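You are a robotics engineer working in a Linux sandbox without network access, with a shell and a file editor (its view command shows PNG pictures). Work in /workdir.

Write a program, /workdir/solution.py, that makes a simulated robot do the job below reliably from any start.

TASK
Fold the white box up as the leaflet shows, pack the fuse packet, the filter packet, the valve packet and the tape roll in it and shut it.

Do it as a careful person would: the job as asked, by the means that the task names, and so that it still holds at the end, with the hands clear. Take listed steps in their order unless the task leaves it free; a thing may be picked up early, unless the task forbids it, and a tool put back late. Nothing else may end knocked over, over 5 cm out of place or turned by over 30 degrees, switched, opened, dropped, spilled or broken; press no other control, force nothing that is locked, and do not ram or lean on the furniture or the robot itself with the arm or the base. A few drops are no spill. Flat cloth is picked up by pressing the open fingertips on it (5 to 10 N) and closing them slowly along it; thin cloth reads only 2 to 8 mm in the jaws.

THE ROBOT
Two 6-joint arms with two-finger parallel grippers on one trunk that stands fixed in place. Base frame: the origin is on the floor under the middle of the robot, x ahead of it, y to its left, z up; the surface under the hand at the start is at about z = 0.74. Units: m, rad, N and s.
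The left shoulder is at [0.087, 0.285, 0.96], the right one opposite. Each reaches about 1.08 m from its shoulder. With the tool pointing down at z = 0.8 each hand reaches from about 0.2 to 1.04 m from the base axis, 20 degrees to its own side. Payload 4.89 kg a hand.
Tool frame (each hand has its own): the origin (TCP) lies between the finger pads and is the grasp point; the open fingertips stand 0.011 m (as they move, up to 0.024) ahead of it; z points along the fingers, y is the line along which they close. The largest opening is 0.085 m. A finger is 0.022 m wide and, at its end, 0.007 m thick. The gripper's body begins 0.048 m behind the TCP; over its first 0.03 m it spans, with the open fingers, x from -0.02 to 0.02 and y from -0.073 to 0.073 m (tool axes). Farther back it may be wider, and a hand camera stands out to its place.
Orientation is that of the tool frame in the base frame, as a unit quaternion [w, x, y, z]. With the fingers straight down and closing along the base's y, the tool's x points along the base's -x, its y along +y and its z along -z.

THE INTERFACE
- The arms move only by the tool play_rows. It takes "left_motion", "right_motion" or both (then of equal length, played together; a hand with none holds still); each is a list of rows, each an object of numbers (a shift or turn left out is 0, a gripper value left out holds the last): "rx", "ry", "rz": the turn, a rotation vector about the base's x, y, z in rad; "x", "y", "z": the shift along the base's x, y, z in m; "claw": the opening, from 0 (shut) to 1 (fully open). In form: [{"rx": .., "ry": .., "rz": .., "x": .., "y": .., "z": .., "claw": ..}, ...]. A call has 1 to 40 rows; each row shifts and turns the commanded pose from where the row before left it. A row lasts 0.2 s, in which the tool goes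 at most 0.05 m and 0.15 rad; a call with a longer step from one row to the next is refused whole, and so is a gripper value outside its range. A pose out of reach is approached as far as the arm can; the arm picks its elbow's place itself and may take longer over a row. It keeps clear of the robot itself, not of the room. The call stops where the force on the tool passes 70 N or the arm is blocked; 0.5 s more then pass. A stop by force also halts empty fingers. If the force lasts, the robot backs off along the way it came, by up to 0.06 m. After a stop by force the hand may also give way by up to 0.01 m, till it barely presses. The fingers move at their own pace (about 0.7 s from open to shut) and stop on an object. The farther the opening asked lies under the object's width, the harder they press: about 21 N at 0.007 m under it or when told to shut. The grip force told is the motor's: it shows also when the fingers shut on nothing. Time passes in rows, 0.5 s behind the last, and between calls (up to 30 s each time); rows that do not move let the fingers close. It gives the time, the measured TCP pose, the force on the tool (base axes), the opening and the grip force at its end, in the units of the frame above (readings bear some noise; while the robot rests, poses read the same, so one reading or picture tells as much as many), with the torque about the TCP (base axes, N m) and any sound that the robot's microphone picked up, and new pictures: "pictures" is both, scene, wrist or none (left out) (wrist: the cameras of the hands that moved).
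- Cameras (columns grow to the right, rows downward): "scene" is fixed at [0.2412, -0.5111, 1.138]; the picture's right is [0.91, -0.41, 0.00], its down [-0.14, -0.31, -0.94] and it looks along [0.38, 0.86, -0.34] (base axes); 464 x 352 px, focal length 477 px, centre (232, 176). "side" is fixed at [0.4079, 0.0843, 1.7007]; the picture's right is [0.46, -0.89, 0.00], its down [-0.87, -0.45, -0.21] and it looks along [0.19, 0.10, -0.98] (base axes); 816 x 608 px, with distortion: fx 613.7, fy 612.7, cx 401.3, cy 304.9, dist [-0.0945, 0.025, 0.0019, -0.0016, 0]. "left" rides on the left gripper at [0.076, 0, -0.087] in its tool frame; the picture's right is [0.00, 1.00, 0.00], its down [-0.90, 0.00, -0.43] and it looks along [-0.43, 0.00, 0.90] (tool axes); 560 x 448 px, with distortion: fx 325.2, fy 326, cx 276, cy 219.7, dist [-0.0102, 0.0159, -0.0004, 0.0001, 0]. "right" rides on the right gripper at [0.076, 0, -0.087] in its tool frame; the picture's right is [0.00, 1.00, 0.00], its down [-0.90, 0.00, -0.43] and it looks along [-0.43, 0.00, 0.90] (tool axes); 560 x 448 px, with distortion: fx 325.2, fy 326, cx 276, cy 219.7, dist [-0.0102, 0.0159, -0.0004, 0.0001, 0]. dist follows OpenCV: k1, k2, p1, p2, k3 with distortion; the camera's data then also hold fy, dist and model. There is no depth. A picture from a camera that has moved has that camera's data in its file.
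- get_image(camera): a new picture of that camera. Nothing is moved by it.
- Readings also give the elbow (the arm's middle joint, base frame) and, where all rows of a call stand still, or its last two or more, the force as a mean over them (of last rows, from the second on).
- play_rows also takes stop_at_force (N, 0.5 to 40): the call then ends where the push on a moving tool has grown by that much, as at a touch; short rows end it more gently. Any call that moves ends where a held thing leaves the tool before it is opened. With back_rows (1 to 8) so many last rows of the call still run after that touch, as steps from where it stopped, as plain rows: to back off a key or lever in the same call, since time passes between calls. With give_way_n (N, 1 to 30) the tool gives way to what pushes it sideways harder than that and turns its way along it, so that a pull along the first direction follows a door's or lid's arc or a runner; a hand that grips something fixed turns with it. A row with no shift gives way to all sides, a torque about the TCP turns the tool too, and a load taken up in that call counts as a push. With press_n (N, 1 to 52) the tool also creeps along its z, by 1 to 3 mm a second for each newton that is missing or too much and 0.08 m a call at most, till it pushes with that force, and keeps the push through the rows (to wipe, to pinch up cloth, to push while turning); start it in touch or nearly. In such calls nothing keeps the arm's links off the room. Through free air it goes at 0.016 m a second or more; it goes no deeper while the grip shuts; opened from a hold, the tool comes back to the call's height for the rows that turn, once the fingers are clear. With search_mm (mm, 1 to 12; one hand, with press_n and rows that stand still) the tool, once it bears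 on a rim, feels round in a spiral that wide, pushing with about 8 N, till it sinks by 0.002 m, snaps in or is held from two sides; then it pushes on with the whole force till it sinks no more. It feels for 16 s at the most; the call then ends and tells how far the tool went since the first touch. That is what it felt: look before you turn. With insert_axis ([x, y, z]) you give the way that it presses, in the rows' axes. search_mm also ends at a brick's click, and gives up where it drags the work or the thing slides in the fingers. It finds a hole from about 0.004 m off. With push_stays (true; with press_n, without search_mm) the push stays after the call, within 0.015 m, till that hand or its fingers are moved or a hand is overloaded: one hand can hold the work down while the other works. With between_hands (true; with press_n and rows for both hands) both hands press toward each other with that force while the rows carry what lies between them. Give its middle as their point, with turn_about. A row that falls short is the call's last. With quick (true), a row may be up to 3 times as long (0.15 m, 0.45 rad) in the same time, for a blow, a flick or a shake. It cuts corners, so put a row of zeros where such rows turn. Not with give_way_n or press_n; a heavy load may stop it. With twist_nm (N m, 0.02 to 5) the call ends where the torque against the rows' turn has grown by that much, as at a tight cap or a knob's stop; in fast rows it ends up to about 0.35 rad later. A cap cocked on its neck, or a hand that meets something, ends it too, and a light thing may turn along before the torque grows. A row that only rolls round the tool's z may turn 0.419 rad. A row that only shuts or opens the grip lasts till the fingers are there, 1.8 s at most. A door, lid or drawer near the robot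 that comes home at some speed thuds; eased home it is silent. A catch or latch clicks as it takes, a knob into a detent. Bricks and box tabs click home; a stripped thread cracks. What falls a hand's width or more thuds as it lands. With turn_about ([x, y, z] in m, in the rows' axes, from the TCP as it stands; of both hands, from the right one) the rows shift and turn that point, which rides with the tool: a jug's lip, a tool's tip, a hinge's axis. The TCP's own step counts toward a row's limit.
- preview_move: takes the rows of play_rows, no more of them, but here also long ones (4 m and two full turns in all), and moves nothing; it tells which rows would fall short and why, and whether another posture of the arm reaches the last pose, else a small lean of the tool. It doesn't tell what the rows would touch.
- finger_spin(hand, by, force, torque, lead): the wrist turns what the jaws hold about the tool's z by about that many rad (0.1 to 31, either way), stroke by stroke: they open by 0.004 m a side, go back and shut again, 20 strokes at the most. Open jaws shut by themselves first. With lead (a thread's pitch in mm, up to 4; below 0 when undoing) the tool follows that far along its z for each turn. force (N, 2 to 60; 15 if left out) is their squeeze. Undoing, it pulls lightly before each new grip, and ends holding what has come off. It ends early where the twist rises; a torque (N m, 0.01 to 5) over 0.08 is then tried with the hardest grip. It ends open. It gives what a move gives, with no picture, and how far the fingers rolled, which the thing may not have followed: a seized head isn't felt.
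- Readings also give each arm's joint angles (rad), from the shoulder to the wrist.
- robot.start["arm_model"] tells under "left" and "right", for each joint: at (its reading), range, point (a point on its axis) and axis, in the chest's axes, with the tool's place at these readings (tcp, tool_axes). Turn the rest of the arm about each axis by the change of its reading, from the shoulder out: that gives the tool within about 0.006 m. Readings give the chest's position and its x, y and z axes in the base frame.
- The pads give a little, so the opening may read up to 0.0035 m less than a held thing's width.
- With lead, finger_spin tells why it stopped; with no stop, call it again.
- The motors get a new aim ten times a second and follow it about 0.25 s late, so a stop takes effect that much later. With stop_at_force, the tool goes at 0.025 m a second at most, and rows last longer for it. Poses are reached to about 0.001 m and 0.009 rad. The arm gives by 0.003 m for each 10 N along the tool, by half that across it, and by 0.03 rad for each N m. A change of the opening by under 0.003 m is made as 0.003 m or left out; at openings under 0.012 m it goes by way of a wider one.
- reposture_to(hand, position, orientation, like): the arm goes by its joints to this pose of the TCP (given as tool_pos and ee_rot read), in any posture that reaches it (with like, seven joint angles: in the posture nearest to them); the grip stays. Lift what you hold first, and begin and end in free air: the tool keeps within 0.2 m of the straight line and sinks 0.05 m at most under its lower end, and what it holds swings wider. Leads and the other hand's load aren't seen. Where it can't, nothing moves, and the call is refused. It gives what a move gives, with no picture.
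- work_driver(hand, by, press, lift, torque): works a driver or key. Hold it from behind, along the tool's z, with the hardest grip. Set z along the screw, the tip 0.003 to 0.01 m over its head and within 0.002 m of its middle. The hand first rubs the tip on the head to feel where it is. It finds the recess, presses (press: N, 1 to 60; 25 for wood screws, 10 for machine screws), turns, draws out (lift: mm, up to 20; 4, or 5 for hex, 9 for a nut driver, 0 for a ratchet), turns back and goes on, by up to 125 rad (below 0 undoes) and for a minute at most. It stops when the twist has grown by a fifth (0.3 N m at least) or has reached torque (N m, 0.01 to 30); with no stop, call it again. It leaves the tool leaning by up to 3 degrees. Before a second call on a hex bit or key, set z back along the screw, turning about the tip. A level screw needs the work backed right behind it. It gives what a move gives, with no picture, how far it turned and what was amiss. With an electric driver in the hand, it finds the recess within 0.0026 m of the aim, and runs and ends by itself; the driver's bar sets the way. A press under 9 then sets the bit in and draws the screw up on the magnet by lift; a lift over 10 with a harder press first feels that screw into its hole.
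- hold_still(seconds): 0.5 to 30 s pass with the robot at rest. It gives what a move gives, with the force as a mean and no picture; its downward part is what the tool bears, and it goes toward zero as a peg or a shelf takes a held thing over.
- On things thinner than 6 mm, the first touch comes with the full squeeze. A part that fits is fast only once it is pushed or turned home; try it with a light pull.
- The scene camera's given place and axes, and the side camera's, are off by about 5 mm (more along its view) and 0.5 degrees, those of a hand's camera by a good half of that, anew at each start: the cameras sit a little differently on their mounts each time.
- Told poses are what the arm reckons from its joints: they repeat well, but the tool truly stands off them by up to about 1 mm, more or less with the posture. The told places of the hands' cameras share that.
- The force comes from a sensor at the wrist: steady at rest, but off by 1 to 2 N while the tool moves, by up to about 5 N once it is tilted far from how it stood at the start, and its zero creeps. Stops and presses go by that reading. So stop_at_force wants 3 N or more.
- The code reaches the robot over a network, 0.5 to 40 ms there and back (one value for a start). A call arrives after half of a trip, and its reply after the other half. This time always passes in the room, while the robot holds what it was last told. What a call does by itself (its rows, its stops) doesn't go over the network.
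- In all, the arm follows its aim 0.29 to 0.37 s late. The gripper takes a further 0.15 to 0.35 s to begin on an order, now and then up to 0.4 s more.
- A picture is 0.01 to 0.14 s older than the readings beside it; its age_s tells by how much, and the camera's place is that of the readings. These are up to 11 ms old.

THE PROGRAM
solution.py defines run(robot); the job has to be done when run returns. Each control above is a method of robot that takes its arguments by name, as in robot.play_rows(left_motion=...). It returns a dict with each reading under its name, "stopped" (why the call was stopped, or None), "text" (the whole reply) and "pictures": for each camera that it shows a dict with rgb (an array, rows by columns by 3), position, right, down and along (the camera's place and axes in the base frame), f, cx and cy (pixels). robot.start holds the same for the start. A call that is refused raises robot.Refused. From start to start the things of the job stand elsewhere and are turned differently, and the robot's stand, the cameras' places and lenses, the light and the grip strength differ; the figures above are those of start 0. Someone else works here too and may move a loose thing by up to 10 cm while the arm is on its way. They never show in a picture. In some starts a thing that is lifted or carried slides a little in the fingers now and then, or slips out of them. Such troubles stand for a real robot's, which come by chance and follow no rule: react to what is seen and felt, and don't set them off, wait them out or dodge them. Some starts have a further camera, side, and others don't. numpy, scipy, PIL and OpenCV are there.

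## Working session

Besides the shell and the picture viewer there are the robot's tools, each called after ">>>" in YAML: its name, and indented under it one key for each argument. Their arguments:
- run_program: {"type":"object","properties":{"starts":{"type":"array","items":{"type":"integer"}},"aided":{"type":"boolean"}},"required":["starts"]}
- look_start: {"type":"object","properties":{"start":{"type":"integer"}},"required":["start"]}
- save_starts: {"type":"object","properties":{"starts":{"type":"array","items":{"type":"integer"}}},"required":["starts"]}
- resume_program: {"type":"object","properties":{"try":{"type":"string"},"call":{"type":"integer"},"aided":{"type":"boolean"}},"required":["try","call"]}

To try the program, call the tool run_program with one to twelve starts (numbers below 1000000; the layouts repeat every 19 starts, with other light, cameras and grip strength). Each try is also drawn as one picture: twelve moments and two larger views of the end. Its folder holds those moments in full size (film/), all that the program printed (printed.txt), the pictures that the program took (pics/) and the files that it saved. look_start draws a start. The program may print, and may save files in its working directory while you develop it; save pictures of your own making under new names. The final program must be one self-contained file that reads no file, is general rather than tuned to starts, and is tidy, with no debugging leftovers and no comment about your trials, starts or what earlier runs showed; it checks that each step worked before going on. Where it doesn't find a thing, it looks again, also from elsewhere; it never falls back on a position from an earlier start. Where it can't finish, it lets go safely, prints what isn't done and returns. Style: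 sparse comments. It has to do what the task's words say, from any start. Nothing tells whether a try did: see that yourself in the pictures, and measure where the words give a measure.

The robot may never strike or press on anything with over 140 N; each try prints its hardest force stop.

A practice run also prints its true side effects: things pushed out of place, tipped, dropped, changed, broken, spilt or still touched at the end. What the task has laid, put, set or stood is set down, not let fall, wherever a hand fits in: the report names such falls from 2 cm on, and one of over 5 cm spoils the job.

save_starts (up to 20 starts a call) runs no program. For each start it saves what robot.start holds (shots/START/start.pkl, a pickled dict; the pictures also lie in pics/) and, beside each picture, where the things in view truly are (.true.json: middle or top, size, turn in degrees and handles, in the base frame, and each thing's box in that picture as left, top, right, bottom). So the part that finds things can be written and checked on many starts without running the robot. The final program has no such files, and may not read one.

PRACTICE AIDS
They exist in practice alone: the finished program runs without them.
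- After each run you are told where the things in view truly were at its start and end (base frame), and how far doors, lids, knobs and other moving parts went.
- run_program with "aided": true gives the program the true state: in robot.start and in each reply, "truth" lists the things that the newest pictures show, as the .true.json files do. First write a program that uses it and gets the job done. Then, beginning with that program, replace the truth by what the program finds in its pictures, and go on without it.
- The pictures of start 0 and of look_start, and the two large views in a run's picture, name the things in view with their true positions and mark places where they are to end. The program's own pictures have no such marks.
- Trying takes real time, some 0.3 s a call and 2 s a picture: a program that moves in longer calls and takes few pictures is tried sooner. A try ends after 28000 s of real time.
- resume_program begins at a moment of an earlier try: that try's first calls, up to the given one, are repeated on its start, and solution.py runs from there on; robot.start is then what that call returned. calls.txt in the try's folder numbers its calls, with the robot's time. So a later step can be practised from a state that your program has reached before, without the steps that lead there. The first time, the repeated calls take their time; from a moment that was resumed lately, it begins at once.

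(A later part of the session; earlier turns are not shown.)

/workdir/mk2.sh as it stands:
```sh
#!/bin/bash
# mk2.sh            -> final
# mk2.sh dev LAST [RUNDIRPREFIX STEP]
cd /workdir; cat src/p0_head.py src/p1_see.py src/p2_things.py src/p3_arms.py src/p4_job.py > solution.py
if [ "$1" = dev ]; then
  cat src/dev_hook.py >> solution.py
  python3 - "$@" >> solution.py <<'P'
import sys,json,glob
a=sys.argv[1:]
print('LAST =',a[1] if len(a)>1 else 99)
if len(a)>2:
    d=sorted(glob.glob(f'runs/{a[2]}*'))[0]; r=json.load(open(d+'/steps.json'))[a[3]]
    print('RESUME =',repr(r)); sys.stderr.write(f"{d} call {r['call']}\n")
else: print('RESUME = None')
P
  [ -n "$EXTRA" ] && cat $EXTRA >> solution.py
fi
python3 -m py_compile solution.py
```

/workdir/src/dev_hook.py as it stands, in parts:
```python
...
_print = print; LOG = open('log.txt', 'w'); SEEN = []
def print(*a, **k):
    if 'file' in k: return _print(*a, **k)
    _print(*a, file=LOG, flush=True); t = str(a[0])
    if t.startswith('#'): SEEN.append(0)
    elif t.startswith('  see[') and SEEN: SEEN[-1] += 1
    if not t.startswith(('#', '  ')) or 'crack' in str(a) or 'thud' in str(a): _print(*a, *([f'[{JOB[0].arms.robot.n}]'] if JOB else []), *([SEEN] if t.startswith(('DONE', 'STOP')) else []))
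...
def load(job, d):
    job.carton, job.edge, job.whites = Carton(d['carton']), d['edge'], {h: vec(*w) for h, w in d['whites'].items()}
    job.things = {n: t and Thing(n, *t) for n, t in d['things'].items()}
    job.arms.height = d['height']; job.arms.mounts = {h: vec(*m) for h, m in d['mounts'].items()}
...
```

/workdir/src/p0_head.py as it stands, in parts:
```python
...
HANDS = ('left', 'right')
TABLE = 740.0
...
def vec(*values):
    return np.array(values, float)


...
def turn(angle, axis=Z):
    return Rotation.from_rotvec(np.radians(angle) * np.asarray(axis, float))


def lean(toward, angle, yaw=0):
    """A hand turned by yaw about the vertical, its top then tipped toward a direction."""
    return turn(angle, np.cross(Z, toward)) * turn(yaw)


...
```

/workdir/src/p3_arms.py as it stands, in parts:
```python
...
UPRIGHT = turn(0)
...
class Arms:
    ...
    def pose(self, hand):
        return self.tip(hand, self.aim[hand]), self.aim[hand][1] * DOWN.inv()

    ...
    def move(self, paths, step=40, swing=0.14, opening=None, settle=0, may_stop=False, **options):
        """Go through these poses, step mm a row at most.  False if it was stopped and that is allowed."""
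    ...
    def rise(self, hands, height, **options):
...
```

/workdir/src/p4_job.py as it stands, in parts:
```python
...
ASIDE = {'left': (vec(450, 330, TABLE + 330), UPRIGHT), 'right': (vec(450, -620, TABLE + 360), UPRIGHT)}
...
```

```bash
cd /workdir; cat runs/058_start1/log.txt | cut -c1-200; grep -n "fold\b\|hold\|wait" runs/058_start1/moves.txt | sed -n 1,100p | cut -c1-200
```

```text
#0 survey [0] t=0
   (447.8,11.2,36.1) true(448,11,36) edge 286.0 {'l': 0.0, 'r': 0.0}
#1 clear_goods [4] t=11
#2 square_blank [51] t=105
  see[80] (435.9,20.0,-0.2) true(436,20,0) sup 0.78x558
   (435.9,20.0,-0.2) true(436,20,0) edge 286.0 {'l': np.float64(0.1), 'r': np.float64(0.2)}
#3 fold_sides [80] t=172
  see[92] (435.2,20.1,0.4) true(435,21,1) fs=92/92 ffe=-39/-37 fbe=-35 sup 0.84x601
  see[104] (430.9,21.0,0.6) true(431,21,1) ns=3 nfe=-0/0 nbe=1 sup 0.84x613
  see[116] (430.5,22.0,2.2) true(430,22,2) ns=6 nfe=0/0 nbe=0 sup 0.85x606
  see[128] (429.2,22.9,3.8) true(429,23,4) ns=26 nfe=-6/0 nbe=-2 sup 0.86x588
  see[140] (426.8,23.1,5.0) true(427,24,5) ns=92/92 nfe=-40/-37 nbe=-18 sup 0.85x658
#4 fold_ears [140] t=397
  see[154] (425.3,24.6,4.0) true(425,25,4) fs=88/88 ffe=88/85 ns=88/88 nfe=84/81 sup 0.87x609
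  see[168] (425.7,25.1,4.0) true(425,25,4) fs=88/87 fbe=92/92 ns=88 nbe=92/93 sup 0.84x428
#5 fold_inner_wall [168] t=491
  [175] stopped in row 7 (left hand): the force on the tool passed its limit at 70 N (the readings are from after the stop); the commanded pose is now the measured one
Interrupted: stopped in row 7 (left hand): the force on the tool passed its limit at 70 N (the readings are from after the stop); the commanded pose is now the measured one
  see[177] (425.3,28.0,4.2) true(425,28,4) inn=2/0 sup 0.85x591
  [184] stopped in row 7 (left hand): the force on the tool passed its limit at 70 N (the readings are from after the stop); the commanded pose is now the measured one
Interrupted: stopped in row 7 (left hand): the force on the tool passed its limit at 70 N (the readings are from after the stop); the commanded pose is now the measured one
  see[186] (425.9,30.6,4.4) true(426,31,5) inn=2/1 sup 0.84x615
  see[198] (424.3,31.1,4.7) true(424,32,5) inn=88/83 sup 0.79x596
#6 lock_front_wall [198] t=582
  [215] stopped in row 5 (right hand): the held thing left the tool; the commanded pose is now the measured one
  [229] heard: click, click
  see[234] (425.1,-46.7,0.3) true(425,-46,0) fro=90/90 sup 0.88x564
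  see[235] (424.9,-47.0,0.3) true(425,-46,0) sup 0.87x558
#7 crease_lid [235] t=656
  see[247] (425.6,-48.9,0.6) true(425,-49,1) fw=24/21 sup 0.87x536
  see[259] (425.8,-51.1,0.6) true(426,-51,1) fw=94/95 sup 0.87x545
  see[271] (429.8,-51.3,2.2) true(430,-51,2) nw=94/94 sup 0.87x547
  see[283] (428.5,-51.3,2.4) true(428,-52,2) fla=64/63 sup 0.84x521
#8 raise_back_wall [283] t=810
  see[300] (427.9,-50.8,2.3) true(428,-53,2) bac=50 lid=-5/5 sup 0.72x489
#9 pack [300] t=861
Interrupted: the grip missed the fuse packet
  fpu[308] (array([ 388.6, -433. ]), -1, True, False) ([0.389, -0.435, 0.748], 0.0, 0)
  see[354] (428.0,-50.9,2.2) true(428,-53,2) bac=50 lid=-5/5 sup 0.72x475
#10 shut [354] t=983
  see[377] (429.3,-56.6,2.1) true(429,-58,2) rim=78/88 inn=100/91 bac=89 lid=91/94 fla=68/86 sup 0.93x393
DONE 1053.2
81:81 176.2 hover fold L[159.2  -0.1  90.2] F[ 1.  -0.3 -0.4] o0.0 R[ -0.4 -45.   90.1] F[-1.1  0.2 -0.9] o0.0
82:82 178.1 hold fold L[159.2   0.4  90.4] F[ 0.9  0.1 -0.3] o0.0 R[ -0.3 -44.8  10.6] F[-0.8  0.2 -1. ] o0.0
83:83 179.9 hold fold L[158.8   0.4  90.7] F[ 0.9  0.3 -0.2] o0.0 R[ -0.4 -46.2   3.1] F[-8.8 11.2 39. ] o0.0
84:84 181.0 hold fold L[158.7   0.2  90.7] F[ 0.7  0.2 -0.3] o0.0 R[ -0.4 -46.2   3. ] F[-7.6 -1.6 47.8] o0.0
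85:85 182.8 fold fold_each L[158.2  -0.3   8.9] F[ 0.6 -0.5 -0.3] o0.0 R[ -0.4 -46.2   3. ] F[-8.  -1.4 47.9] o0.0
86:86 185.0 fold fold_each L[159.    0.2   0.1] F[-0.4 -0.2  1.4] o0.0 R[ -0.4 -46.2   3. ] F[-7.3 -1.4 47.3] o0.0
87:87 190.9 fold fold_each L[103.4   0.2  36.6] F[ 4.4 -1.9  1.3] o0.0 R[ -1.3 -45.8   3. ] F[-11.6  -1.   48.6] o0.0
88:88 195.1 fold fold_each L[72.   0.1 17.3] F[10.8 -2.1 17.5] o0.0 R[ -1.3 -45.8   3. ] F[-10.6  -1.   48. ] o0.0
89:89 201.7 wait fold L[69.2  0.3 12.3] F[ 6.3 -2.   7.8] o0.0 R[ -1.2 -45.7   3. ] F[-10.8  -1.2  48.1] o0.0
90:90 204.9 fold fold_each L[150.    0.6  29.1] F[ 0.3 -0.8 -0.4] o0.0 R[ -0.9 -45.7   3. ] F[-10.3  -0.4  48. ] o0.0
93:93 223.7 hover fold L[-0.5 49.  90. ] F[-0.1 -2.   0.2] o0.0 R[-158.6   -0.7   90.1] F[ 0.2  0.1 -0.2] o0.0
94:94 225.5 hold fold L[ 0.6 48.8 11.8] F[ 0.7 -2.1  0.3] o0.0 R[-158.5   -0.8   90.3] F[0.4 0.3 0.1] o0.0
95:95 227.4 hold fold L[ 0.3 50.5  3.4] F[ -5.9 -13.4  41.1] o0.0 R[-159.    -1.    90.4] F[0.3 0.1 0. ] o0.0
96:96 228.7 hold fold L[ 0.2 50.5  3.4] F[11.8 -2.6 43.7] o0.0 R[-158.8   -0.9   90.3] F[0.3 0.  0.1] o0.0
97:97 230.5 fold fold_each L[ 0.1 50.5  3.4] F[11.3 -0.3 45.9] o0.0 R[-159.5   -1.     7.4] F[0.4 0.5 0. ] o0.0
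98:98 231.8 fold fold_each L[-0.2 50.6  3.4] F[11.7  0.  46.3] o0.0 R[-159.2   -0.7   -0.8] F[0.2 0.4 0.6] o0.0
99:99 237.6 fold fold_each L[-0.4 50.6  3.4] F[11.1  0.2 46.5] o0.0 R[-102.5   -1.2   35.9] F[-0.7  0.2 -0.6] o0.0
100:100 241.9 fold fold_each L[-0.6 50.5  3.4] F[10.4 -0.1 46.4] o0.0 R[-66.8  -1.8   9.4] F[-0.2  1.1 -0.3] o0.0
101:101 248.4 wait fold L[-0.4 50.4  3.2] F[10.1  0.2 46.8] o0.0 R[-66.9  -1.8   9.4] F[-0.2  1.1 -0.3] o0.0
102:102 252.5 fold fold_each L[-0.6 50.3  3.2] F[ 9.3  0.1 46.9] o0.0 R[-149.1   -1.8   28.7] F[ 0.1  0.6 -0.2] o0.0
105:105 271.3 hover fold L[-0.8 49.6 90.4] F[ 0.6 -2.5  0.3] o0.0 R[-158.5    0.9   89.9] F[0.  0.2 0. ] o0.0
106:106 273.2 hold fold L[-0.4 49.3 10.7] F[ 0.3 -2.2 -0.1] o0.0 R[-158.4    0.7   89.4] F[0.5 0.3 0. ] o0.0
107:107 275.1 hold fold L[-0.2 50.9  3.1] F[ -5.6 -13.9  41.8] o0.0 R[-158.9    0.5   89.6] F[0.1 0.3 0.1] o0.0
108:108 276.3 hold fold L[-0.2 51.   3.1] F[10.8  0.5 47.1] o0.0 R[-158.7    0.7   89.5] F[0.1 0.2 0.3] o0.0
109:109 278.2 fold fold_each L[-0.3 50.9  3.1] F[10.4 -0.1 47.1] o0.0 R[-159.3    0.2    7.5] F[-0.1 -0.3  0.5] o0.0
110:110 279.4 fold fold_each L[-0.2 50.9  3.1] F[10.7 -0.2 47.1] o0.0 R[-158.9    0.6   -1.4] F[0.2 0.5 0.1] o0.0
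111:111 285.3 fold fold_each L[ 0.6 51.1  3.1] F[12.7  0.  46.9] o0.0 R[-102.1    0.9   36.3] F[-0.4  0.8 -0.4] o0.0
112:112 289.5 fold fold_each L[ 0.3 51.   3.1] F[11.5  0.2 46.8] o0.0 R[-66.2  -0.3   9.7] F[ 0.1  0.9 -0.2] o0.0
113:113 296.1 wait fold L[-0.  51.   3.1] F[10.9  0.  46.7] o0.0 R[-66.3  -0.3   9.7] F[ 0.   0.9 -0.3] o0.0
114:114 299.5 fold fold_each L[-0.1 51.   3.1] F[10.6 -0.5 46.8] o0.0 R[-149.4   -0.4   28.9] F[-0.1  0.4 -0.3] o0.0
117:117 317.2 hover fold L[-0.8 50.3 89.6] F[ 0.5 -1.8  0.3] o0.0 R[-158.7   -1.2   89.8] F[0.  0.4 0.2] o0.0
118:118 319.1 hold fold L[-0.1 50.2 10.1] F[ 0.5 -2.   0.2] o0.0 R[-158.5   -1.1   90. ] F[0.  0.3 0.2] o0.0
119:119 321.0 hold fold L[-0.2 51.5  3.4] F[ -5.5 -13.8  44.9] o0.0 R[-159.1   -1.4   90.2] F[0.1 0.5 0.1] o0.0
120:120 322.2 hold fold L[-0.3 51.6  3.4] F[12.5  0.  44.9] o0.0 R[-158.8   -1.2   90.1] F[0.2 0.4 0.1] o0.0
121:121 324.1 fold fold_each L[-0.5 51.5  3.6] F[11.8 -0.4 44.8] o0.0 R[-159.1   -0.7    7.6] F[-0.1  0.1  0.3] o0.0
122:122 325.3 fold fold_each L[-0.5 51.5  3.6] F[11.8 -0.5 44.6] o0.0 R[-158.9   -0.8   -0.8] F[0.  0.6 0. ] o0.0
123:123 331.2 fold fold_each L[ 0.1 51.7  3.6] F[13.  -0.7 44.2] o0.0 R[-101.7   -1.4   35.9] F[-0.7  0.3 -0.1] o0.0
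124:124 335.4 fold fold_each L[-0.6 51.6  3.6] F[10.8 -0.7 44.6] o0.0 R[-66.3  -1.2   9.1] F[ 0.1  1.1 -0.3] o0.0
125:125 342.0 wait fold L[-1.1 51.6  3.3] F[ 9.8 -1.  44.7] o0.0 R[-66.4  -1.2   9.1] F[ 0.1  1.2 -0.2] o0.0
126:126 345.2 fold fold_each L[-1.2 51.6  3.3] F[ 9.3 -1.1 45.2] o0.0 R[-150.3   -1.1   28.6] F[0.3 0.3 0. ] o0.0
129:129 363.3 hover fold L[-0.2 50.  89.8] F[ 0.7 -1.7  0.3] o0.0 R[-158.5    0.    90.4] F[0.4 0.3 0.1] o0.0
130:130 365.1 hold fold L[-0.1 50.1  9.9] F[ 0.3 -2.3  0.4] o0.0 R[-158.3    0.1   90.6] F[0.7 0.2 0. ] o0.0
131:131 367.0 hold fold L[ 0.2 51.2  3.2] F[ -5.8 -14.1  45. ] o0.0 R[-158.9   -0.1   90.8] F[0.5 0.3 0. ] o0.0
132:132 368.2 hold fold L[ 0.2 51.2  3.3] F[11.8  2.4 45. ] o0.0 R[-158.7    0.2   90.7] F[0.5 0.2 0.1] o0.0
133:133 370.1 fold fold_each L[-0.2 51.3  3.3] F[10.7  1.8 44.8] o0.0 R[-158.7    0.6    8. ] F[0.3 0.6 0.6] o0.0
134:134 371.4 fold fold_each L[-0.3 51.3  3.3] F[10.6  2.2 45.1] o0.0 R[-158.9    0.4   -0.9] F[-0.1  0.5  0.6] o0.0
135:135 377.2 fold fold_each L[ 0.9 51.3  3.5] F[13.8  3.1 44.4] o0.0 R[-103.1    0.3   36. ] F[-4.3 -0.6  0.9] o0.0
136:136 381.5 fold fold_each L[ 0.7 51.1  3.5] F[14.2  2.7 44. ] o0.0 R[-70.3   0.8  16. ] F[-13.9  -1.1  16.5] o0.0
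137:137 388.0 wait fold L[ 0.5 51.   3.5] F[13.1  2.1 43.9] o0.0 R[-67.8   0.6  11.8] F[-7.   1.2  6.7] o0.0
138:138 391.2 fold fold_each L[ 0.1 51.   3.3] F[11.4  2.  45.1] o0.0 R[-149.8   -0.2   29. ] F[-0.2  0.6  0. ] o0.0
142:142 411.1 hold push L[ 0.7 47.5 11.2] F[ 0.5 -2.3  0.5] o0.0 R[130.5 -78.1  89.8] F[-0.3  0.2  0.2] o0.0
143:143 412.6 hold push L[ 0.9 49.2  3.9] F[-0.6 -6.1 14.2] o0.0 R[130.4 -78.2  89.9] F[-0.1  0.2  0.3] o0.0
144:144 413.4 hold push L[ 0.9 49.1  3.7] F[-1.1 -3.1 19. ] o0.0 R[130.3 -77.9  89.9] F[-0.1  0.   0.4] o0.0
147:147 420.5 wait push L[-0.2 50.2  3.8] F[-3.3  0.7 20.3] o0.0 R[ 61.9 -52.5   9.3] F[-1.5  0.2  0.8] o0.0
151:151 431.6 wait push L[ 0.9 50.2  3.6] F[-1.1  0.5 19.8] o0.0 R[-63.6 -52.6   9.6] F[0.8 0.  0.7] o0.0
156:156 454.6 hold push L[131.2  80.6  89.8] F[ 0.6 -0.2  0.2] o0.0 R[  0.1 -47.5  11.1] F[-1.2  0.1 -0.7] o0.0
157:157 456.1 hold push L[131.1  80.7  90. ] F[ 0.4 -0.3  0.1] o0.0 R[ -0.3 -49.4   3.6] F[-4.1  3.1 12.1] o0.0
158:158 456.9 hold push L[131.1  80.6  90. ] F[-0.1 -0.1  0.2] o0.0 R[ -0.3 -49.4   3.4] F[-3.  -0.2 17.3] o0.0
161:161 468.4 wait push L[65.4 49.9  9. ] F[-0.1 -0.3  0.2] o0.0 R[ -0.2 -49.4   3.4] F[-2.8  0.  17.2] o0.0
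165:165 483.2 wait push L[-65.7  50.7   8.9] F[ 1.5 -0.3  0.2] o0.0 R[ -0.  -49.4   3.4] F[-2.6  0.  17.4] o0.0
169:169 504.9 hover fold L[ 0.1 14.9 90.1] F[ 0.1 -2.1  1. ] o0.0 R[   0.1 -200.3   90. ] F[0.1 0.3 0.5] o0.0
170:170 506.8 hold fold L[ 0.2 14.9 10.8] F[ 0.4 -2.1  0.7] o0.0 R[   0.1 -200.3   90.1] F[0.  0.5 0.5] o0.0
171:171 508.6 hold fold L[-0.1 16.5  3.3] F[ -6.  -14.5  40.1] o0.0 R[  -0.6 -200.5   90.2] F[-0.1  0.5  0.4] o0.0
172:172 510.1 hold fold L[-0.2 13.6  3.1] F[ 0.3 16.6 45.1] o0.0 R[  -0.6 -200.1   90.3] F[-0.2  0.5  0.3] o0.0
173:173 511.9 fold fold_each L[-0.4 12.7  3.3] F[-0.2 14.  45.8] o0.0 R[  -0.2 -200.     7.6] F[0.1 0.6 0.5] o0.0
174:174 513.2 fold fold_each L[-0.4 12.3  3.3] F[ 0.2 13.2 45.2] o0.0 R[  -0.  -199.7   -0.2] F[-0.3  0.5  2. ] o0.0
175:175 515.1 fold fold_each L[-0.5 14.6  5.1] F[-1.6 -4.1  6.9] o0.0 R[  -0.2 -194.2    0.3] F[0.5 0.6 0.7] o0.0 stopped in row 7 (left hand): the force on the tool passed its limit at 70 N (the read
178:178 529.1 hover fold L[-0.4 14.1 91.1] F[ 0.7 -2.4  1.1] o0.0 R[   0.4 -200.7   90.7] F[0.  0.6 0.3] o0.0
179:179 531.0 hold fold L[-0.2 13.9 11.9] F[-0.2 -2.8  0.8] o0.0 R[   0.4 -200.8   90.7] F[-0.1  0.7  0.4] o0.0
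180:180 532.8 hold fold L[-0.6 15.9  3.4] F[ -5.5 -11.6  41.1] o0.0 R[  -0.1 -200.9   91. ] F[-0.2  0.6  0.3] o0.0
181:181 534.1 hold fold L[-0.6 14.   3.4] F[-1.2 15.8 44.1] o0.0 R[  -0.1 -200.6   91. ] F[-0.2  0.7  0.3] o0.0
182:182 535.9 fold fold_each L[-0.5 13.2  3.3] F[-1.5 13.4 43.5] o0.0 R[  -0.2 -200.7    8.4] F[0.5 0.4 0.6] o0.0
183:183 537.2 fold fold_each L[-0.4 12.9  3.3] F[-1.4 12.8 43.1] o0.0 R[  -0.4 -200.2   -0.1] F[-0.3  0.3  0.5] o0.0
184:184 539.1 fold fold_each L[-0.3 14.5  5. ] F[-0.9 -2.7  7. ] o0.0 R[   0.7 -194.2    0.2] F[0.  0.2 0.1] o0.0 stopped in row 7 (left hand): the force on the tool passed its limit at 70 N (the read
187:187 553.0 hover fold L[-1.2 15.6 90. ] F[ 0.8 -2.3  0.7] o0.0 R[  -0.8 -200.4   90.6] F[-0.1  0.5  0.2] o0.0
188:188 554.9 hold fold L[-1.2 15.6 11.1] F[ 0.1 -2.2  0.9] o0.0 R[  -0.8 -200.2   90.8] F[-0.1  0.5  0.5] o0.0
189:189 556.8 hold fold L[-0.5 16.9  3.4] F[ -4.9 -13.5  40.2] o0.0 R[  -1.3 -200.4   91.1] F[-0.4  0.5  0.3] o0.0
190:190 558.2 hold fold L[-0.6 14.6  3.1] F[ 0.3 16.3 46.6] o0.0 R[  -1.3 -199.8   91. ] F[-0.2  0.5  0.5] o0.0
191:191 560.0 fold fold_each L[-0.6 14.1  3.2] F[ 0.  13.6 45.9] o0.0 R[  -0.7 -200.4    8.7] F[-0.2  0.6  0.1] o0.0
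192:192 561.3 fold fold_each L[-0.7 13.8  3.2] F[ 0.1 12.9 45.6] o0.0 R[  -0.2 -200.3    0. ] F[0.  0.5 0.5] o0.0
193:193 567.4 fold fold_each L[-1.2 15.6  3.3] F[-1.5 17.6 46.7] o0.0 R[  -0.8 -144.8   35.2] F[ 0.4 -2.8  1.5] o0.0
194:194 571.6 fold fold_each L[-1.1 14.9  3.1] F[-0.9 15.7 46.3] o0.0 R[  -0.1 -110.7   11.7] F[ 0.1 -1.8  2.8] o0.0
195:195 573.1 wait fold L[-1.1 14.7  3.1] F[-0.5 15.5 46.1] o0.0 R[  -0.2 -110.7   11.7] F[ 0.1 -2.1  2.5] o0.0
196:196 576.4 fold fold_each L[-1.1 13.7  3.3] F[-0.5 13.2 45.9] o0.0 R[  -0.4 -191.6   28.3] F[-0.5  0.9  0. ] o0.0
200:200 591.1 hold wrap_front_wall L[ 0.7 24.8 10.8] F[ 0.5 -2.7  0.3] o0.0 R[   0.2 -148.6   90.5] F[-0.3  0.6  0.1] o0.0
201:201 592.5 hold wrap_front_wall L[-0.1 26.1  4.2] F[-3.9 -7.8 26.7] o0.0 R[  -0.1 -148.7   90.7] F[-0.1  0.8  0.1] o0.0
202:202 593.4 hold wrap_front_wall L[-0.1 26.2  4.3] F[ 2.4 -4.3 25.9] o0.0 R[  -0.  -148.7   90.6] F[-0.3  0.9  0.1] o0.0
236:236 660.1 hover fold L[146.4 216.9  90.9] F[ 1.1 -0.4  0.2] o0.0 R[ -0.7 170.2  90.2] F[-1.1  0.9 -0.5] o0.0
237:237 662.0 hold fold L[146.2 217.   91.2] F[ 1.1 -0.4  0.2] o0.0 R[ -0.1 170.2   9.9] F[-1.   0.6 -0.6] o0.0
238:238 663.9 hold fold L[145.8 217.   91.5] F[ 1.  -0.6  0.2] o0.0 R[ -0.4 168.9   2.8] F[-9.7  5.3 33.1] o0.0
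239:239 664.9 hold fold L[145.6 217.   91.6] F[ 0.6 -0.6  0. ] o0.0 R[ -0.4 168.9   2.7] F[-8.8  3.4 44.6] o0.0
240:240 666.8 fold fold_each L[146.1 216.9   9.1] F[ 0.6 -0.5  0.3] o0.0 R[ -0.4 168.8   2.7] F[-8.7  3.3 44.6] o0.0
241:241 668.0 fold fold_each L[146.1 216.4   0.8] F[ 0.5 -0.1  0.3] o0.0 R[ -0.4 168.8   2.7] F[-8.7  3.4 44.7] o0.0
242:242 674.2 fold fold_each L[ 97.  217.5  29.2] F[ 0.6 -1.3  0.3] o0.0 R[ -1.2 168.7   2.6] F[-11.    2.7  45.7] o0.0
243:243 678.4 fold fold_each L[ 68.3 218.1   7.8] F[ 1.1 -2.1 -0.5] o0.0 R[ -1.1 168.6   2.6] F[-10.8   2.9  45.2] o0.0
244:244 685.0 wait fold L[ 68.3 218.1   7.9] F[ 1.2 -1.7 -0.4] o0.0 R[ -1.  168.6   2.5] F[-10.2   2.9  45. ] o0.0
245:245 687.8 fold fold_each L[140.6 217.5  24.9] F[ 0.4 -0.6 -0.1] o0.0 R[ -0.9 168.6   2.6] F[-10.6   2.7  45.3] o0.0
248:248 702.2 hover fold L[146.2 216.8  89.9] F[ 0.7 -0.5  0.3] o0.0 R[ -0.3 170.4  90.1] F[-1.1  0.5 -1. ] o0.0
249:249 704.0 hold fold L[146.2 216.9  90.1] F[ 0.8 -0.2  0.3] o0.0 R[  0.1 170.2  10.3] F[-1.1  1.2 -0.6] o0.0
250:250 705.9 hold fold L[145.6 217.1  90.8] F[ 0.7 -1.2  0.1] o0.0 R[ -0.1 168.9   2.9] F[-9.2  4.5 32.4] o0.0
```

```bash
cd /workdir; for s in 1 5 7 8 10 12 13 14 16 17 18; do echo $s $(grep -m1 edge runs/058_start$s/log.txt | sed 's/{.*//') $(grep -m1 " ns=" runs/058_start$s/log.txt| cut -c1-70); done; grep -B4 "limit at 70" runs/058_start17/moves.txt runs/058_start18/moves.txt -h | cut -c1-175; grep -h -A12 "#9" runs/058_start5/log.txt runs/058_start16/log.txt | cut -c1-220
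```

```text
1 (447.8,11.2,36.1) true(448,11,36) edge 286.0 see[104] (430.9,21.0,0.6) true(431,21,1) ns=3 nfe=-0/0 nbe=1 sup 0.8
5 (392.1,94.7,-24.8) true(392,95,-25) edge 186.0 see[96] (388.7,20.4,2.4) true(388,21,2) ns=92/92 nfe=-40/-37 nbe=-42
7 (413.4,129.5,13.8) true(414,131,14) edge 186.0 see[103] (388.6,19.9,2.5) true(388,21,2) ns=92/92 nfe=-40/-36 nbe=-4
8 (447.7,-1.7,-28.3) true(449,-1,-28) edge 286.0 see[96] (433.4,19.9,2.1) true(435,20,2) ns=92/92 nfe=-38/-37 nbe=-18
10 (500.9,79.7,-32.3) true(500,81,-32) edge 290.0 see[94] (437.7,20.6,3.1) true(437,22,3) ns=92/92 nfe=-38/-36 nbe=-22
12 (403.8,163.8,-19.9) true(405,164,-20) edge 234.0 see[96] (387.0,20.9,1.8) true(387,22,2) ns=91/91 nfe=-35/-32 nbe=-20
13 (490.6,-2.1,3.4) true(491,-1,3) edge 286.0 see[94] (431.9,19.8,0.7) true(431,21,1) ns=0 nfe=0/0 nbe=0 sup 0.85x
14 (400.7,109.1,1.2) true(401,110,1) edge 190.0 see[96] (389.3,20.1,2.2) true(389,22,2) ns=92/92 nfe=-38/-37 nbe=-24
16 (417.6,119.6,14.5) true(417,121,14) edge 238.0 see[96] (386.8,19.3,1.8) true(387,20,2) ns=92/92 nfe=-38/-37 nbe=-44
17 (410.5,55.0,-17.1) true(410,55,-17) edge 238.0 see[96] (386.2,20.3,2.2) true(385,20,2) ns=92/92 nfe=-38/-38 nbe=-38
18 (433.9,-2.4,23.5) true(434,-2,23) edge 238.0 see[94] (387.8,19.8,1.8) true(387,22,2) ns=92/92 nfe=-40/-36 nbe=-38
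127 361.0 hold fold L[ 0.  16.4  3.1] F[ -9.1 -11.5  41.6] o0.0 R[  -0.2 -201.    90.2] F[0.2 0.4 0.2] o0.0
128 362.4 hold fold L[-0.6 13.8  3. ] F[ 3.1 17.7 43.8] o0.0 R[  -0.1 -200.6   90.2] F[-0.1  0.5  0.2] o0.0
129 364.3 fold fold_each L[-0.5 13.1  3.1] F[ 2.1 15.3 43.9] o0.0 R[  -0.8 -200.5    8.1] F[ 0.1 -0.4  0.7] o0.0
130 365.6 fold fold_each L[-0.6 12.7  3.1] F[ 2.4 14.7 43.4] o0.0 R[  -0.4 -200.9   -0.1] F[ 0.4 -0.6  2.3] o0.0
131 367.6 fold fold_each L[-1.6 14.2  4.9] F[-1.4 -4.1  4.3] o8.4 R[   0.  -193.     0.5] F[0.3 0.3 0.4] o0.0 stopped in row 8 (left hand): the force on the tool passed its li
--
136 384.5 hold fold L[ 0.1 16.9  3.1] F[-10.2 -10.4  41.6] o0.0 R[  -0.8 -200.1   90.9] F[0.2 0.3 0.9] o0.0
137 386.0 hold fold L[-0.7 14.2  2.8] F[ 2.4 18.3 42.7] o0.0 R[  -0.6 -199.7   90.9] F[0.  0.1 0.3] o0.0
138 387.9 fold fold_each L[-0.5 13.7  3.1] F[ 2.4 15.9 42.9] o0.0 R[  -0.7 -199.5    8.6] F[0.4 0.2 0.4] o0.0
139 389.1 fold fold_each L[-0.5 13.3  3.2] F[ 1.8 14.7 42.6] o0.0 R[  -0.7 -200.5    0.2] F[0.2 0.3 1.1] o0.0
140 391.3 fold fold_each L[-1.5 15.8  5.3] F[-2.2  1.8  5.8] o10.3 R[  -0.8 -190.4    0.2] F[-0.1  0.2  0.7] o0.0 stopped in row 9 (left hand): the force on the tool passed it
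--
145 408.3 hold fold L[ 0.3 16.3  3.2] F[ -8.7 -11.3  42.8] o0.0 R[   0.1 -200.3   91.2] F[0.6 0.3 0.3] o0.0
146 409.7 hold fold L[ 0.1 14.   3. ] F[ 1.1 17.5 42.3] o0.0 R[   0.2 -200.1   91.2] F[0.7 0.7 0. ] o0.0
147 411.6 fold fold_each L[ 0.  13.2  3.3] F[ 2.7 15.8 41.8] o0.0 R[   0.8 -199.7    8.7] F[ 0.1 -0.2  0. ] o0.0
148 412.9 fold fold_each L[-0.1 12.7  3.3] F[ 3.2 14.6 41.4] o0.0 R[   0.6 -200.3   -0.1] F[0.3 0.  0.4] o0.0
149 414.9 fold fold_each L[-0.7 14.4  5.7] F[-3.6 -2.2  7. ] o8.9g0 R[   0.3 -191.3    0.3] F[0.  0.3 0. ] o0.0 stopped in row 8 (left hand): the force on the tool passed its 
--
122 333.3 look inspect L[  0.9 110.2 199.7] F[-0.6  0.1 -0.1] o85.1 R[   0.1 -190.6  199.9] F[ 0.3  0.5 -0.3] o85.1
123 347.9 hover fold L[ 0.1 14.9 90.6] F[0.8 0.3 0.1] o0.0 R[  -0.3 -200.5   89.2] F[0.5 0.1 0. ] o0.0
124 349.7 hold fold L[ 0.4 14.7 11. ] F[-1.1  0.3 -0.8] o0.0 R[  -0.3 -200.5   89.2] F[ 0.6  0.2 -0.2] o0.0
125 351.5 hold fold L[ 0.3 15.9  3.4] F[ -6.7 -11.4  39.7] o0.0 R[  -0.8 -200.7   89.4] F[ 0.6  0.2 -0.1] o0.0
126 353.2 hold fold L[ 1.2 11.5  4.7] F[-0.2 -0.7  1. ] o5.1g2 R[  -0.4 -200.7   89.2] F[ 1.   0.  -0.5] o0.0 stopped in row 4 (left hand): the force on the tool passed its li
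#9 pack [235] t=647
Interrupted: the grip missed the fuse packet
  [246] right hand out of reach, approached as far as the arm can: row 2 (row 2: the arm would meet the robot's body; short by 0.014 m and 0.0 rad)
Interrupted: out of reach
  [250] right hand out of reach, approached as far as the arm can: row 2 (row 2: the arm would meet the robot's body; short by 0.014 m and 0.0 rad)
Interrupted: out of reach
  [254] right hand out of reach, approached as far as the arm can: row 2 (row 2: the arm would meet the robot's body; short by 0.014 m and 0.0 rad)
Interrupted: out of reach
  [258] right hand out of reach, approached as far as the arm can: row 2 (row 2: the arm would meet the robot's body; short by 0.013 m and 0.0 rad)
Interrupted: out of reach
  [262] right hand out of reach, approached as far as the arm can: row 2 (row 2: the arm would meet the robot's body; short by 0.014 m and 0.0 rad)
Interrupted: out of reach
  [266] right hand out of reach, approached as far as the arm can: row 2 (row 2: the arm would meet the robot's body; short by 0.013 m and 0.0 rad)
--
#9 pack [223] t=617
Interrupted: the grip missed the fuse packet
  [234] right hand out of reach, approached as far as the arm can: row 1 (row 1: the arm would meet the robot's body; short by 0.014 m and 0.0 rad)
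Interrupted: out of reach
  [238] right hand out of reach, approached as far as the arm can: row 1 (row 1: the arm would meet the robot's body; short by 0.014 m and 0.0 rad)
Interrupted: out of reach
  [241] right hand out of reach, approached as far as the arm can: row 1 (row 1: the arm would meet the robot's body; short by 0.004 m and 0.0 rad)
Interrupted: out of reach
  [245] right hand out of reach, approached as far as the arm can: row 1 (row 1: the arm would meet the robot's body; short by 0.014 m and 0.0 rad)
Interrupted: out of reach
  [248] right hand out of reach, approached as far as the arm can: row 1 (row 1: the arm would meet the robot's body; short by 0.004 m and 0.0 rad)
Interrupted: out of reach
  [251] right hand out of reach, approached as far as the arm can: row 1 (row 1: the arm would meet the robot's body; short by 0.004 m and 0.0 rad)
```

```bash
cd /workdir
cat > x.py <<'E'

def probe(job):
    a = job.arms
    a.rise(HANDS, 330)
    def ok(hand, pose):
        rows = a.rows({hand: [(pose[0] + 100 * Z, pose[1]), pose]}, 150, 1.0)[0]
        out = a.robot.r.preview_move(**{hand + '_motion': rows[hand]})
        t = out['text']
        return '.' if 'short' not in t and 'meet' not in t else ('b' if 'body' in t else 'o' if 'other arm' in t else 'x')
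    xs = range(220, 381, 20)
    a.move({'left': [ASIDE['left']]}, 50)
    a.move({'right': [(vec(400, -300, TABLE + 120), UPRIGHT)]}, 50)
    for tilt, yaw in ((0, 0), (0, 60), (0, -60), (15, 0), (25, 0)):
        _print('right', tilt, yaw)
        for y in (-480, -420, -350, -280, -200):
            _print(y, ''.join(ok('right', (vec(x, y, TABLE + 3), lean(U, tilt, yaw))) for x in xs))
    a.move({'right': [ASIDE['right']]}, 50)
    a.move({'left': [(vec(400, -100, TABLE + 200), UPRIGHT)]}, 50)
    for yaw in (0, -60):
        _print('left', yaw)
        for y in (-480, -420, -350, -280, -200):
            _print(y, ''.join(ok('left', (vec(x, y, TABLE + 3), turn(yaw))) for x in xs))
STEPS = (('probe', probe),)
E
EXTRA=x.py ./mk2.sh dev 0; python3 top.py 2>&1 | tail -3; ls v | head -30
```

```text
    for s in eval(sys.argv[1]):
                  ~~~~~~~~^^^
IndexError: list index out of range
a.png
b.png
col.jpg
m.jpg
side0.jpg
side1.jpg
side2.jpg
```

>>> run_program:
  starts: [5]
  aided: true

```text
start 5: the program ran to its end; ended at 13 s after 320 calls; force stops 0; side effects: none; picture: runs/059_start5/film.png
truly, at the start (base frame, m): white box middle [0.392, 0.095, 0.741], turned -25.0 degrees; fuse packet middle [0.682, 0.346, 0.748], turned -97.0 degrees; white box inside top [0.393, 0.096, 0.743], turned -25.0 degrees; filter packet middle [0.572, -0.084, 0.749], turned -21.0 degrees; valve packet middle [0.621, 0.132, 0.749], turned -173.0 degrees; tape roll middle [0.589, 0.005, 0.748], turned 108.0 degrees; white box lid flap middle [0.519, 0.369, 0.741], turned to 0.0 degrees (shut 90.0, open 0.0); white box lid middle [0.479, 0.282, 0.741], turned to 0.0 degrees (shut 90.0, open 0.0); white box left lid wing middle [0.385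, 0.329, 0.741], turned to 0.0 degrees (shut 90.0, open 0.0); heater bar middle [0.608, -0.26, 0.746], turned 0.0 degrees; white box right lid wing middle [0.576, 0.241, 0.741], turned to 0.0 degrees (shut 90.0, open 0.0); drip tray middle [0.608, -0.305, 0.747], turned 0.0 degrees; oblong gasket middle [0.608, -0.365, 0.746], turned 0.0 degrees; white box back wall middle [0.437, 0.191, 0.741], turned to -0.0 degrees (shut 90.0, open 0.0); box leaflet middle [0.771, 0.068, 0.873], turned -87.0 degrees; white box left back ear middle [0.332, 0.239, 0.741], turned to 0.0 degrees (shut 90.0, open 0.0)
truly, at the end (base frame, m): white box middle [0.392, 0.095, 0.741], turned -25.0 degrees; fuse packet middle [0.682, 0.346, 0.748], turned -97.0 degrees; white box inside top [0.393, 0.096, 0.743], turned -25.0 degrees; filter packet middle [0.572, -0.084, 0.749], turned -21.0 degrees; valve packet middle [0.621, 0.132, 0.749], turned -173.0 degrees; tape roll middle [0.589, 0.005, 0.748], turned 108.0 degrees; white box right front ear middle [0.452, -0.051, 0.741], turned to -0.0 degrees (shut 90.0, open 0.0); white box inner wall middle [0.325, -0.05, 0.741], turned to 0.0 degrees (shut 90.0, open 0.0); white box wall top middle [0.337, -0.026, 0.741], turned to -0.0 degrees (shut 90.0, open 0.0); white box front wall middle [0.348, -0.001, 0.741], turned to -0.0 degrees (shut 90.0, open 0.0); white box right side middle [0.497, 0.046, 0.741], turned to 0.0 degrees (shut 90.0, open 0.0); white box left front ear middle [0.243, 0.046, 0.741], turned to -0.0 degrees (shut 90.0, open 0.0); heater bar middle [0.608, -0.26, 0.746], turned 0.0 degrees; white box left side middle [0.287, 0.143, 0.741], turned to 0.0 degrees (shut 90.0, open 0.0); white box right back ear middle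 [0.541, 0.142, 0.741], turned to 0.0 degrees (shut 90.0, open 0.0); drip tray middle [0.608, -0.305, 0.747], turned 0.0 degrees
truly, parts that move: white box lid flap turns from 90 (shut) to 0 (open) degrees: 0 at the start, 0 to 0 on the way, 0 at the end; white box lid turns from 90 (shut) to 0 (open) degrees: 0 at the start, 0 to 0 on the way, 0 at the end; white box left lid wing turns from 90 (shut) to 0 (open) degrees: 0 at the start, 0 to 0 on the way, 0 at the end; white box right lid wing turns from 90 (shut) to 0 (open) degrees: 0 at the start, 0 to 0 on the way, 0 at the end; white box back wall turns from 90 (shut) to 0 (open) degrees: -0 at the start, -0 to -0 on the way, -0 at the end; white box left back ear turns from 90 (shut) to 0 (open) degrees: 0 at the start, 0 to 0 on the way, 0 at the end; white box right front ear turns from 90 (shut) to 0 (open) degrees: -0 at the start, -0 to -0 on the way, -0 at the end; white box inner wall turns from 90 (shut) to 0 (open) degrees: 0 at the start, 0 to 0 on the way, 0 at the end
right 0 0
-480 bbbbbb...
-420 bbbbbb...
-350 bbbbbb...
-280 bbbb.....
-200 b........
right 0 60
-480 bbbbbb...
-420 bbbbbb...
-350 bbbbbb...
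-280 bbbb.....
-200 b........
right 0 -60
-480 bbbbbb...
-420 bbbbbb...
-350 bbbbbb...
-280 bbbb.....
-200 b........
right 15 0
-480 bb.......
-420 bbb......
-350 bb.......
-280 b........
-200 .........
right 25 0
-480 .........
-420 .........
-350 .........
-280 .........
-200 .........
left 0
-480 ooooxxxxx
-420 oooooo...
-350 oooooo...
-280 oooooo...
-200 o........
left -60
-480 ooooxxxxx
-420 oooooo...
-350 ooooo....
-280 ooooo....
-200 o........
DONE 12.0 [5] [0]
```

```bash
cd /workdir; ls shots | head -30 | tr '\n' ' '; python3 - <<'E'
import json,glob,numpy as np
for s in range(19):
    T={}
    for f in glob.glob(f'shots/{s}/pics/*.true.json'):
        d=json.load(open(f)); d=d if isinstance(d,list) else d.get('things',d)
        for t in d: T[t['name']]=t
    o=[]
    for n in ('fuse packet','filter packet','valve packet','tape roll'):
        if n in T:
            c=np.array(T[n].get('centre',T[n].get('middle'))[:2])*1000
            o.append(f"({c[0]:.0f},{c[1]:.0f}):{min(np.hypot(c[0]-60,c[1]-420),np.hypot(c[0]-60,c[1]+420)):.0f}")
    print(s,*o, '|', *[f"{n[:4]}({T[n]['centre'][0]*1000:.0f},{T[n]['centre'][1]*1000:.0f})" for n in T if not n.startswith(('white','fuse','filter','valve','tape'))])
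E
grep -l "missed\|slipped" runs/05[2-8]*/log.txt | while read f; do echo $f $(grep -B30 -m1 "missed\|slipped" $f | grep "^#" | tail -1) $(grep -h "missed\|slipped" $f | cut -c13-); done
```

```text
0 1 10 11 12 13 14 15 16 17 18 2 3 4 5 6 7 8 9 0 (692,445):632 (735,221):704 (734,82):754 (668,-51):711 |
1 (614,260):577 (671,97):691 (737,244):700 (703,-78):728 | heat(708,-260) drip(708,-305) oblo(708,-365) dark(708,-453)
2 (537,309):490 (600,208):580 (681,55):720 (670,-68):704 | heat(658,-260) drip(658,-305) oblo(658,-365) dark(658,-453)
3 (628,405):568 (658,211):633 (727,181):709 (728,42):768 |
4 (827,84):837 (637,329):584 (829,-42):857 (788,168):770 |
5 (682,346):626 (572,-84):612 (621,132):631 (589,5):672 | heat(608,-260) drip(608,-305) oblo(608,-365) box (771,68)
6 (586,353):530 (681,156):675 (717,50):754 (759,-66):784 | heat(708,-260) drip(708,-305) box (874,206) oblo(708,-365)
7 (631,253):595 (588,351):532 (623,124):636 (585,-110):610 | heat(608,-260)
8 (665,106):682 (673,198):652 (651,321):599 (630,-86):661 | heat(708,-260) drip(708,-305) oblo(708,-365)
9 (681,279):637 (669,490):613 (683,389):624 (644,166):637 |
10 (736,429):676 (699,126):703 (651,301):603 (722,46):760 | heat(708,-210)
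11 (706,408):646 (801,136):794 (747,-86):764 (820,-71):836 | heat(808,-260)
12 (678,267):637 (636,176):626 (605,15):679 (620,-70):660 | heat(658,-210) drip(658,-255) oblo(658,-315) dark(658,-402)
13 (680,265):639 (684,393):625 (695,132):697 (729,34):772 |
14 (582,367):525 (608,212):586 (627,138):633 (601,48):657 |
15 (626,466):568 (577,285):534 (570,132):586 (519,56):586 | box (784,171) heat(608,-160)
16 (604,380):545 (653,228):623 (667,79):696 (586,-57):639 | box (837,169)
17 (651,225):622 (616,136):624 (609,409):549 (630,5):705 | heat(658,-210) drip(658,-255) oblo(658,-315) dark(658,-402)
18 (696,258):656 (558,216):538 (643,127):652 (726,164):714 | heat(658,-260)
runs/058_start1/log.txt #9 pack [300] t=861 the grip missed the fuse packet
runs/058_start14/log.txt #9 pack [223] t=601 the grip missed the filter packet
runs/058_start16/log.txt #9 pack [223] t=617 the grip missed the fuse packet
runs/058_start5/log.txt #9 pack [235] t=647 the grip missed the fuse packet
runs/058_start7/log.txt #1 clear_goods [4] t=10 the grip missed the tape roll
```

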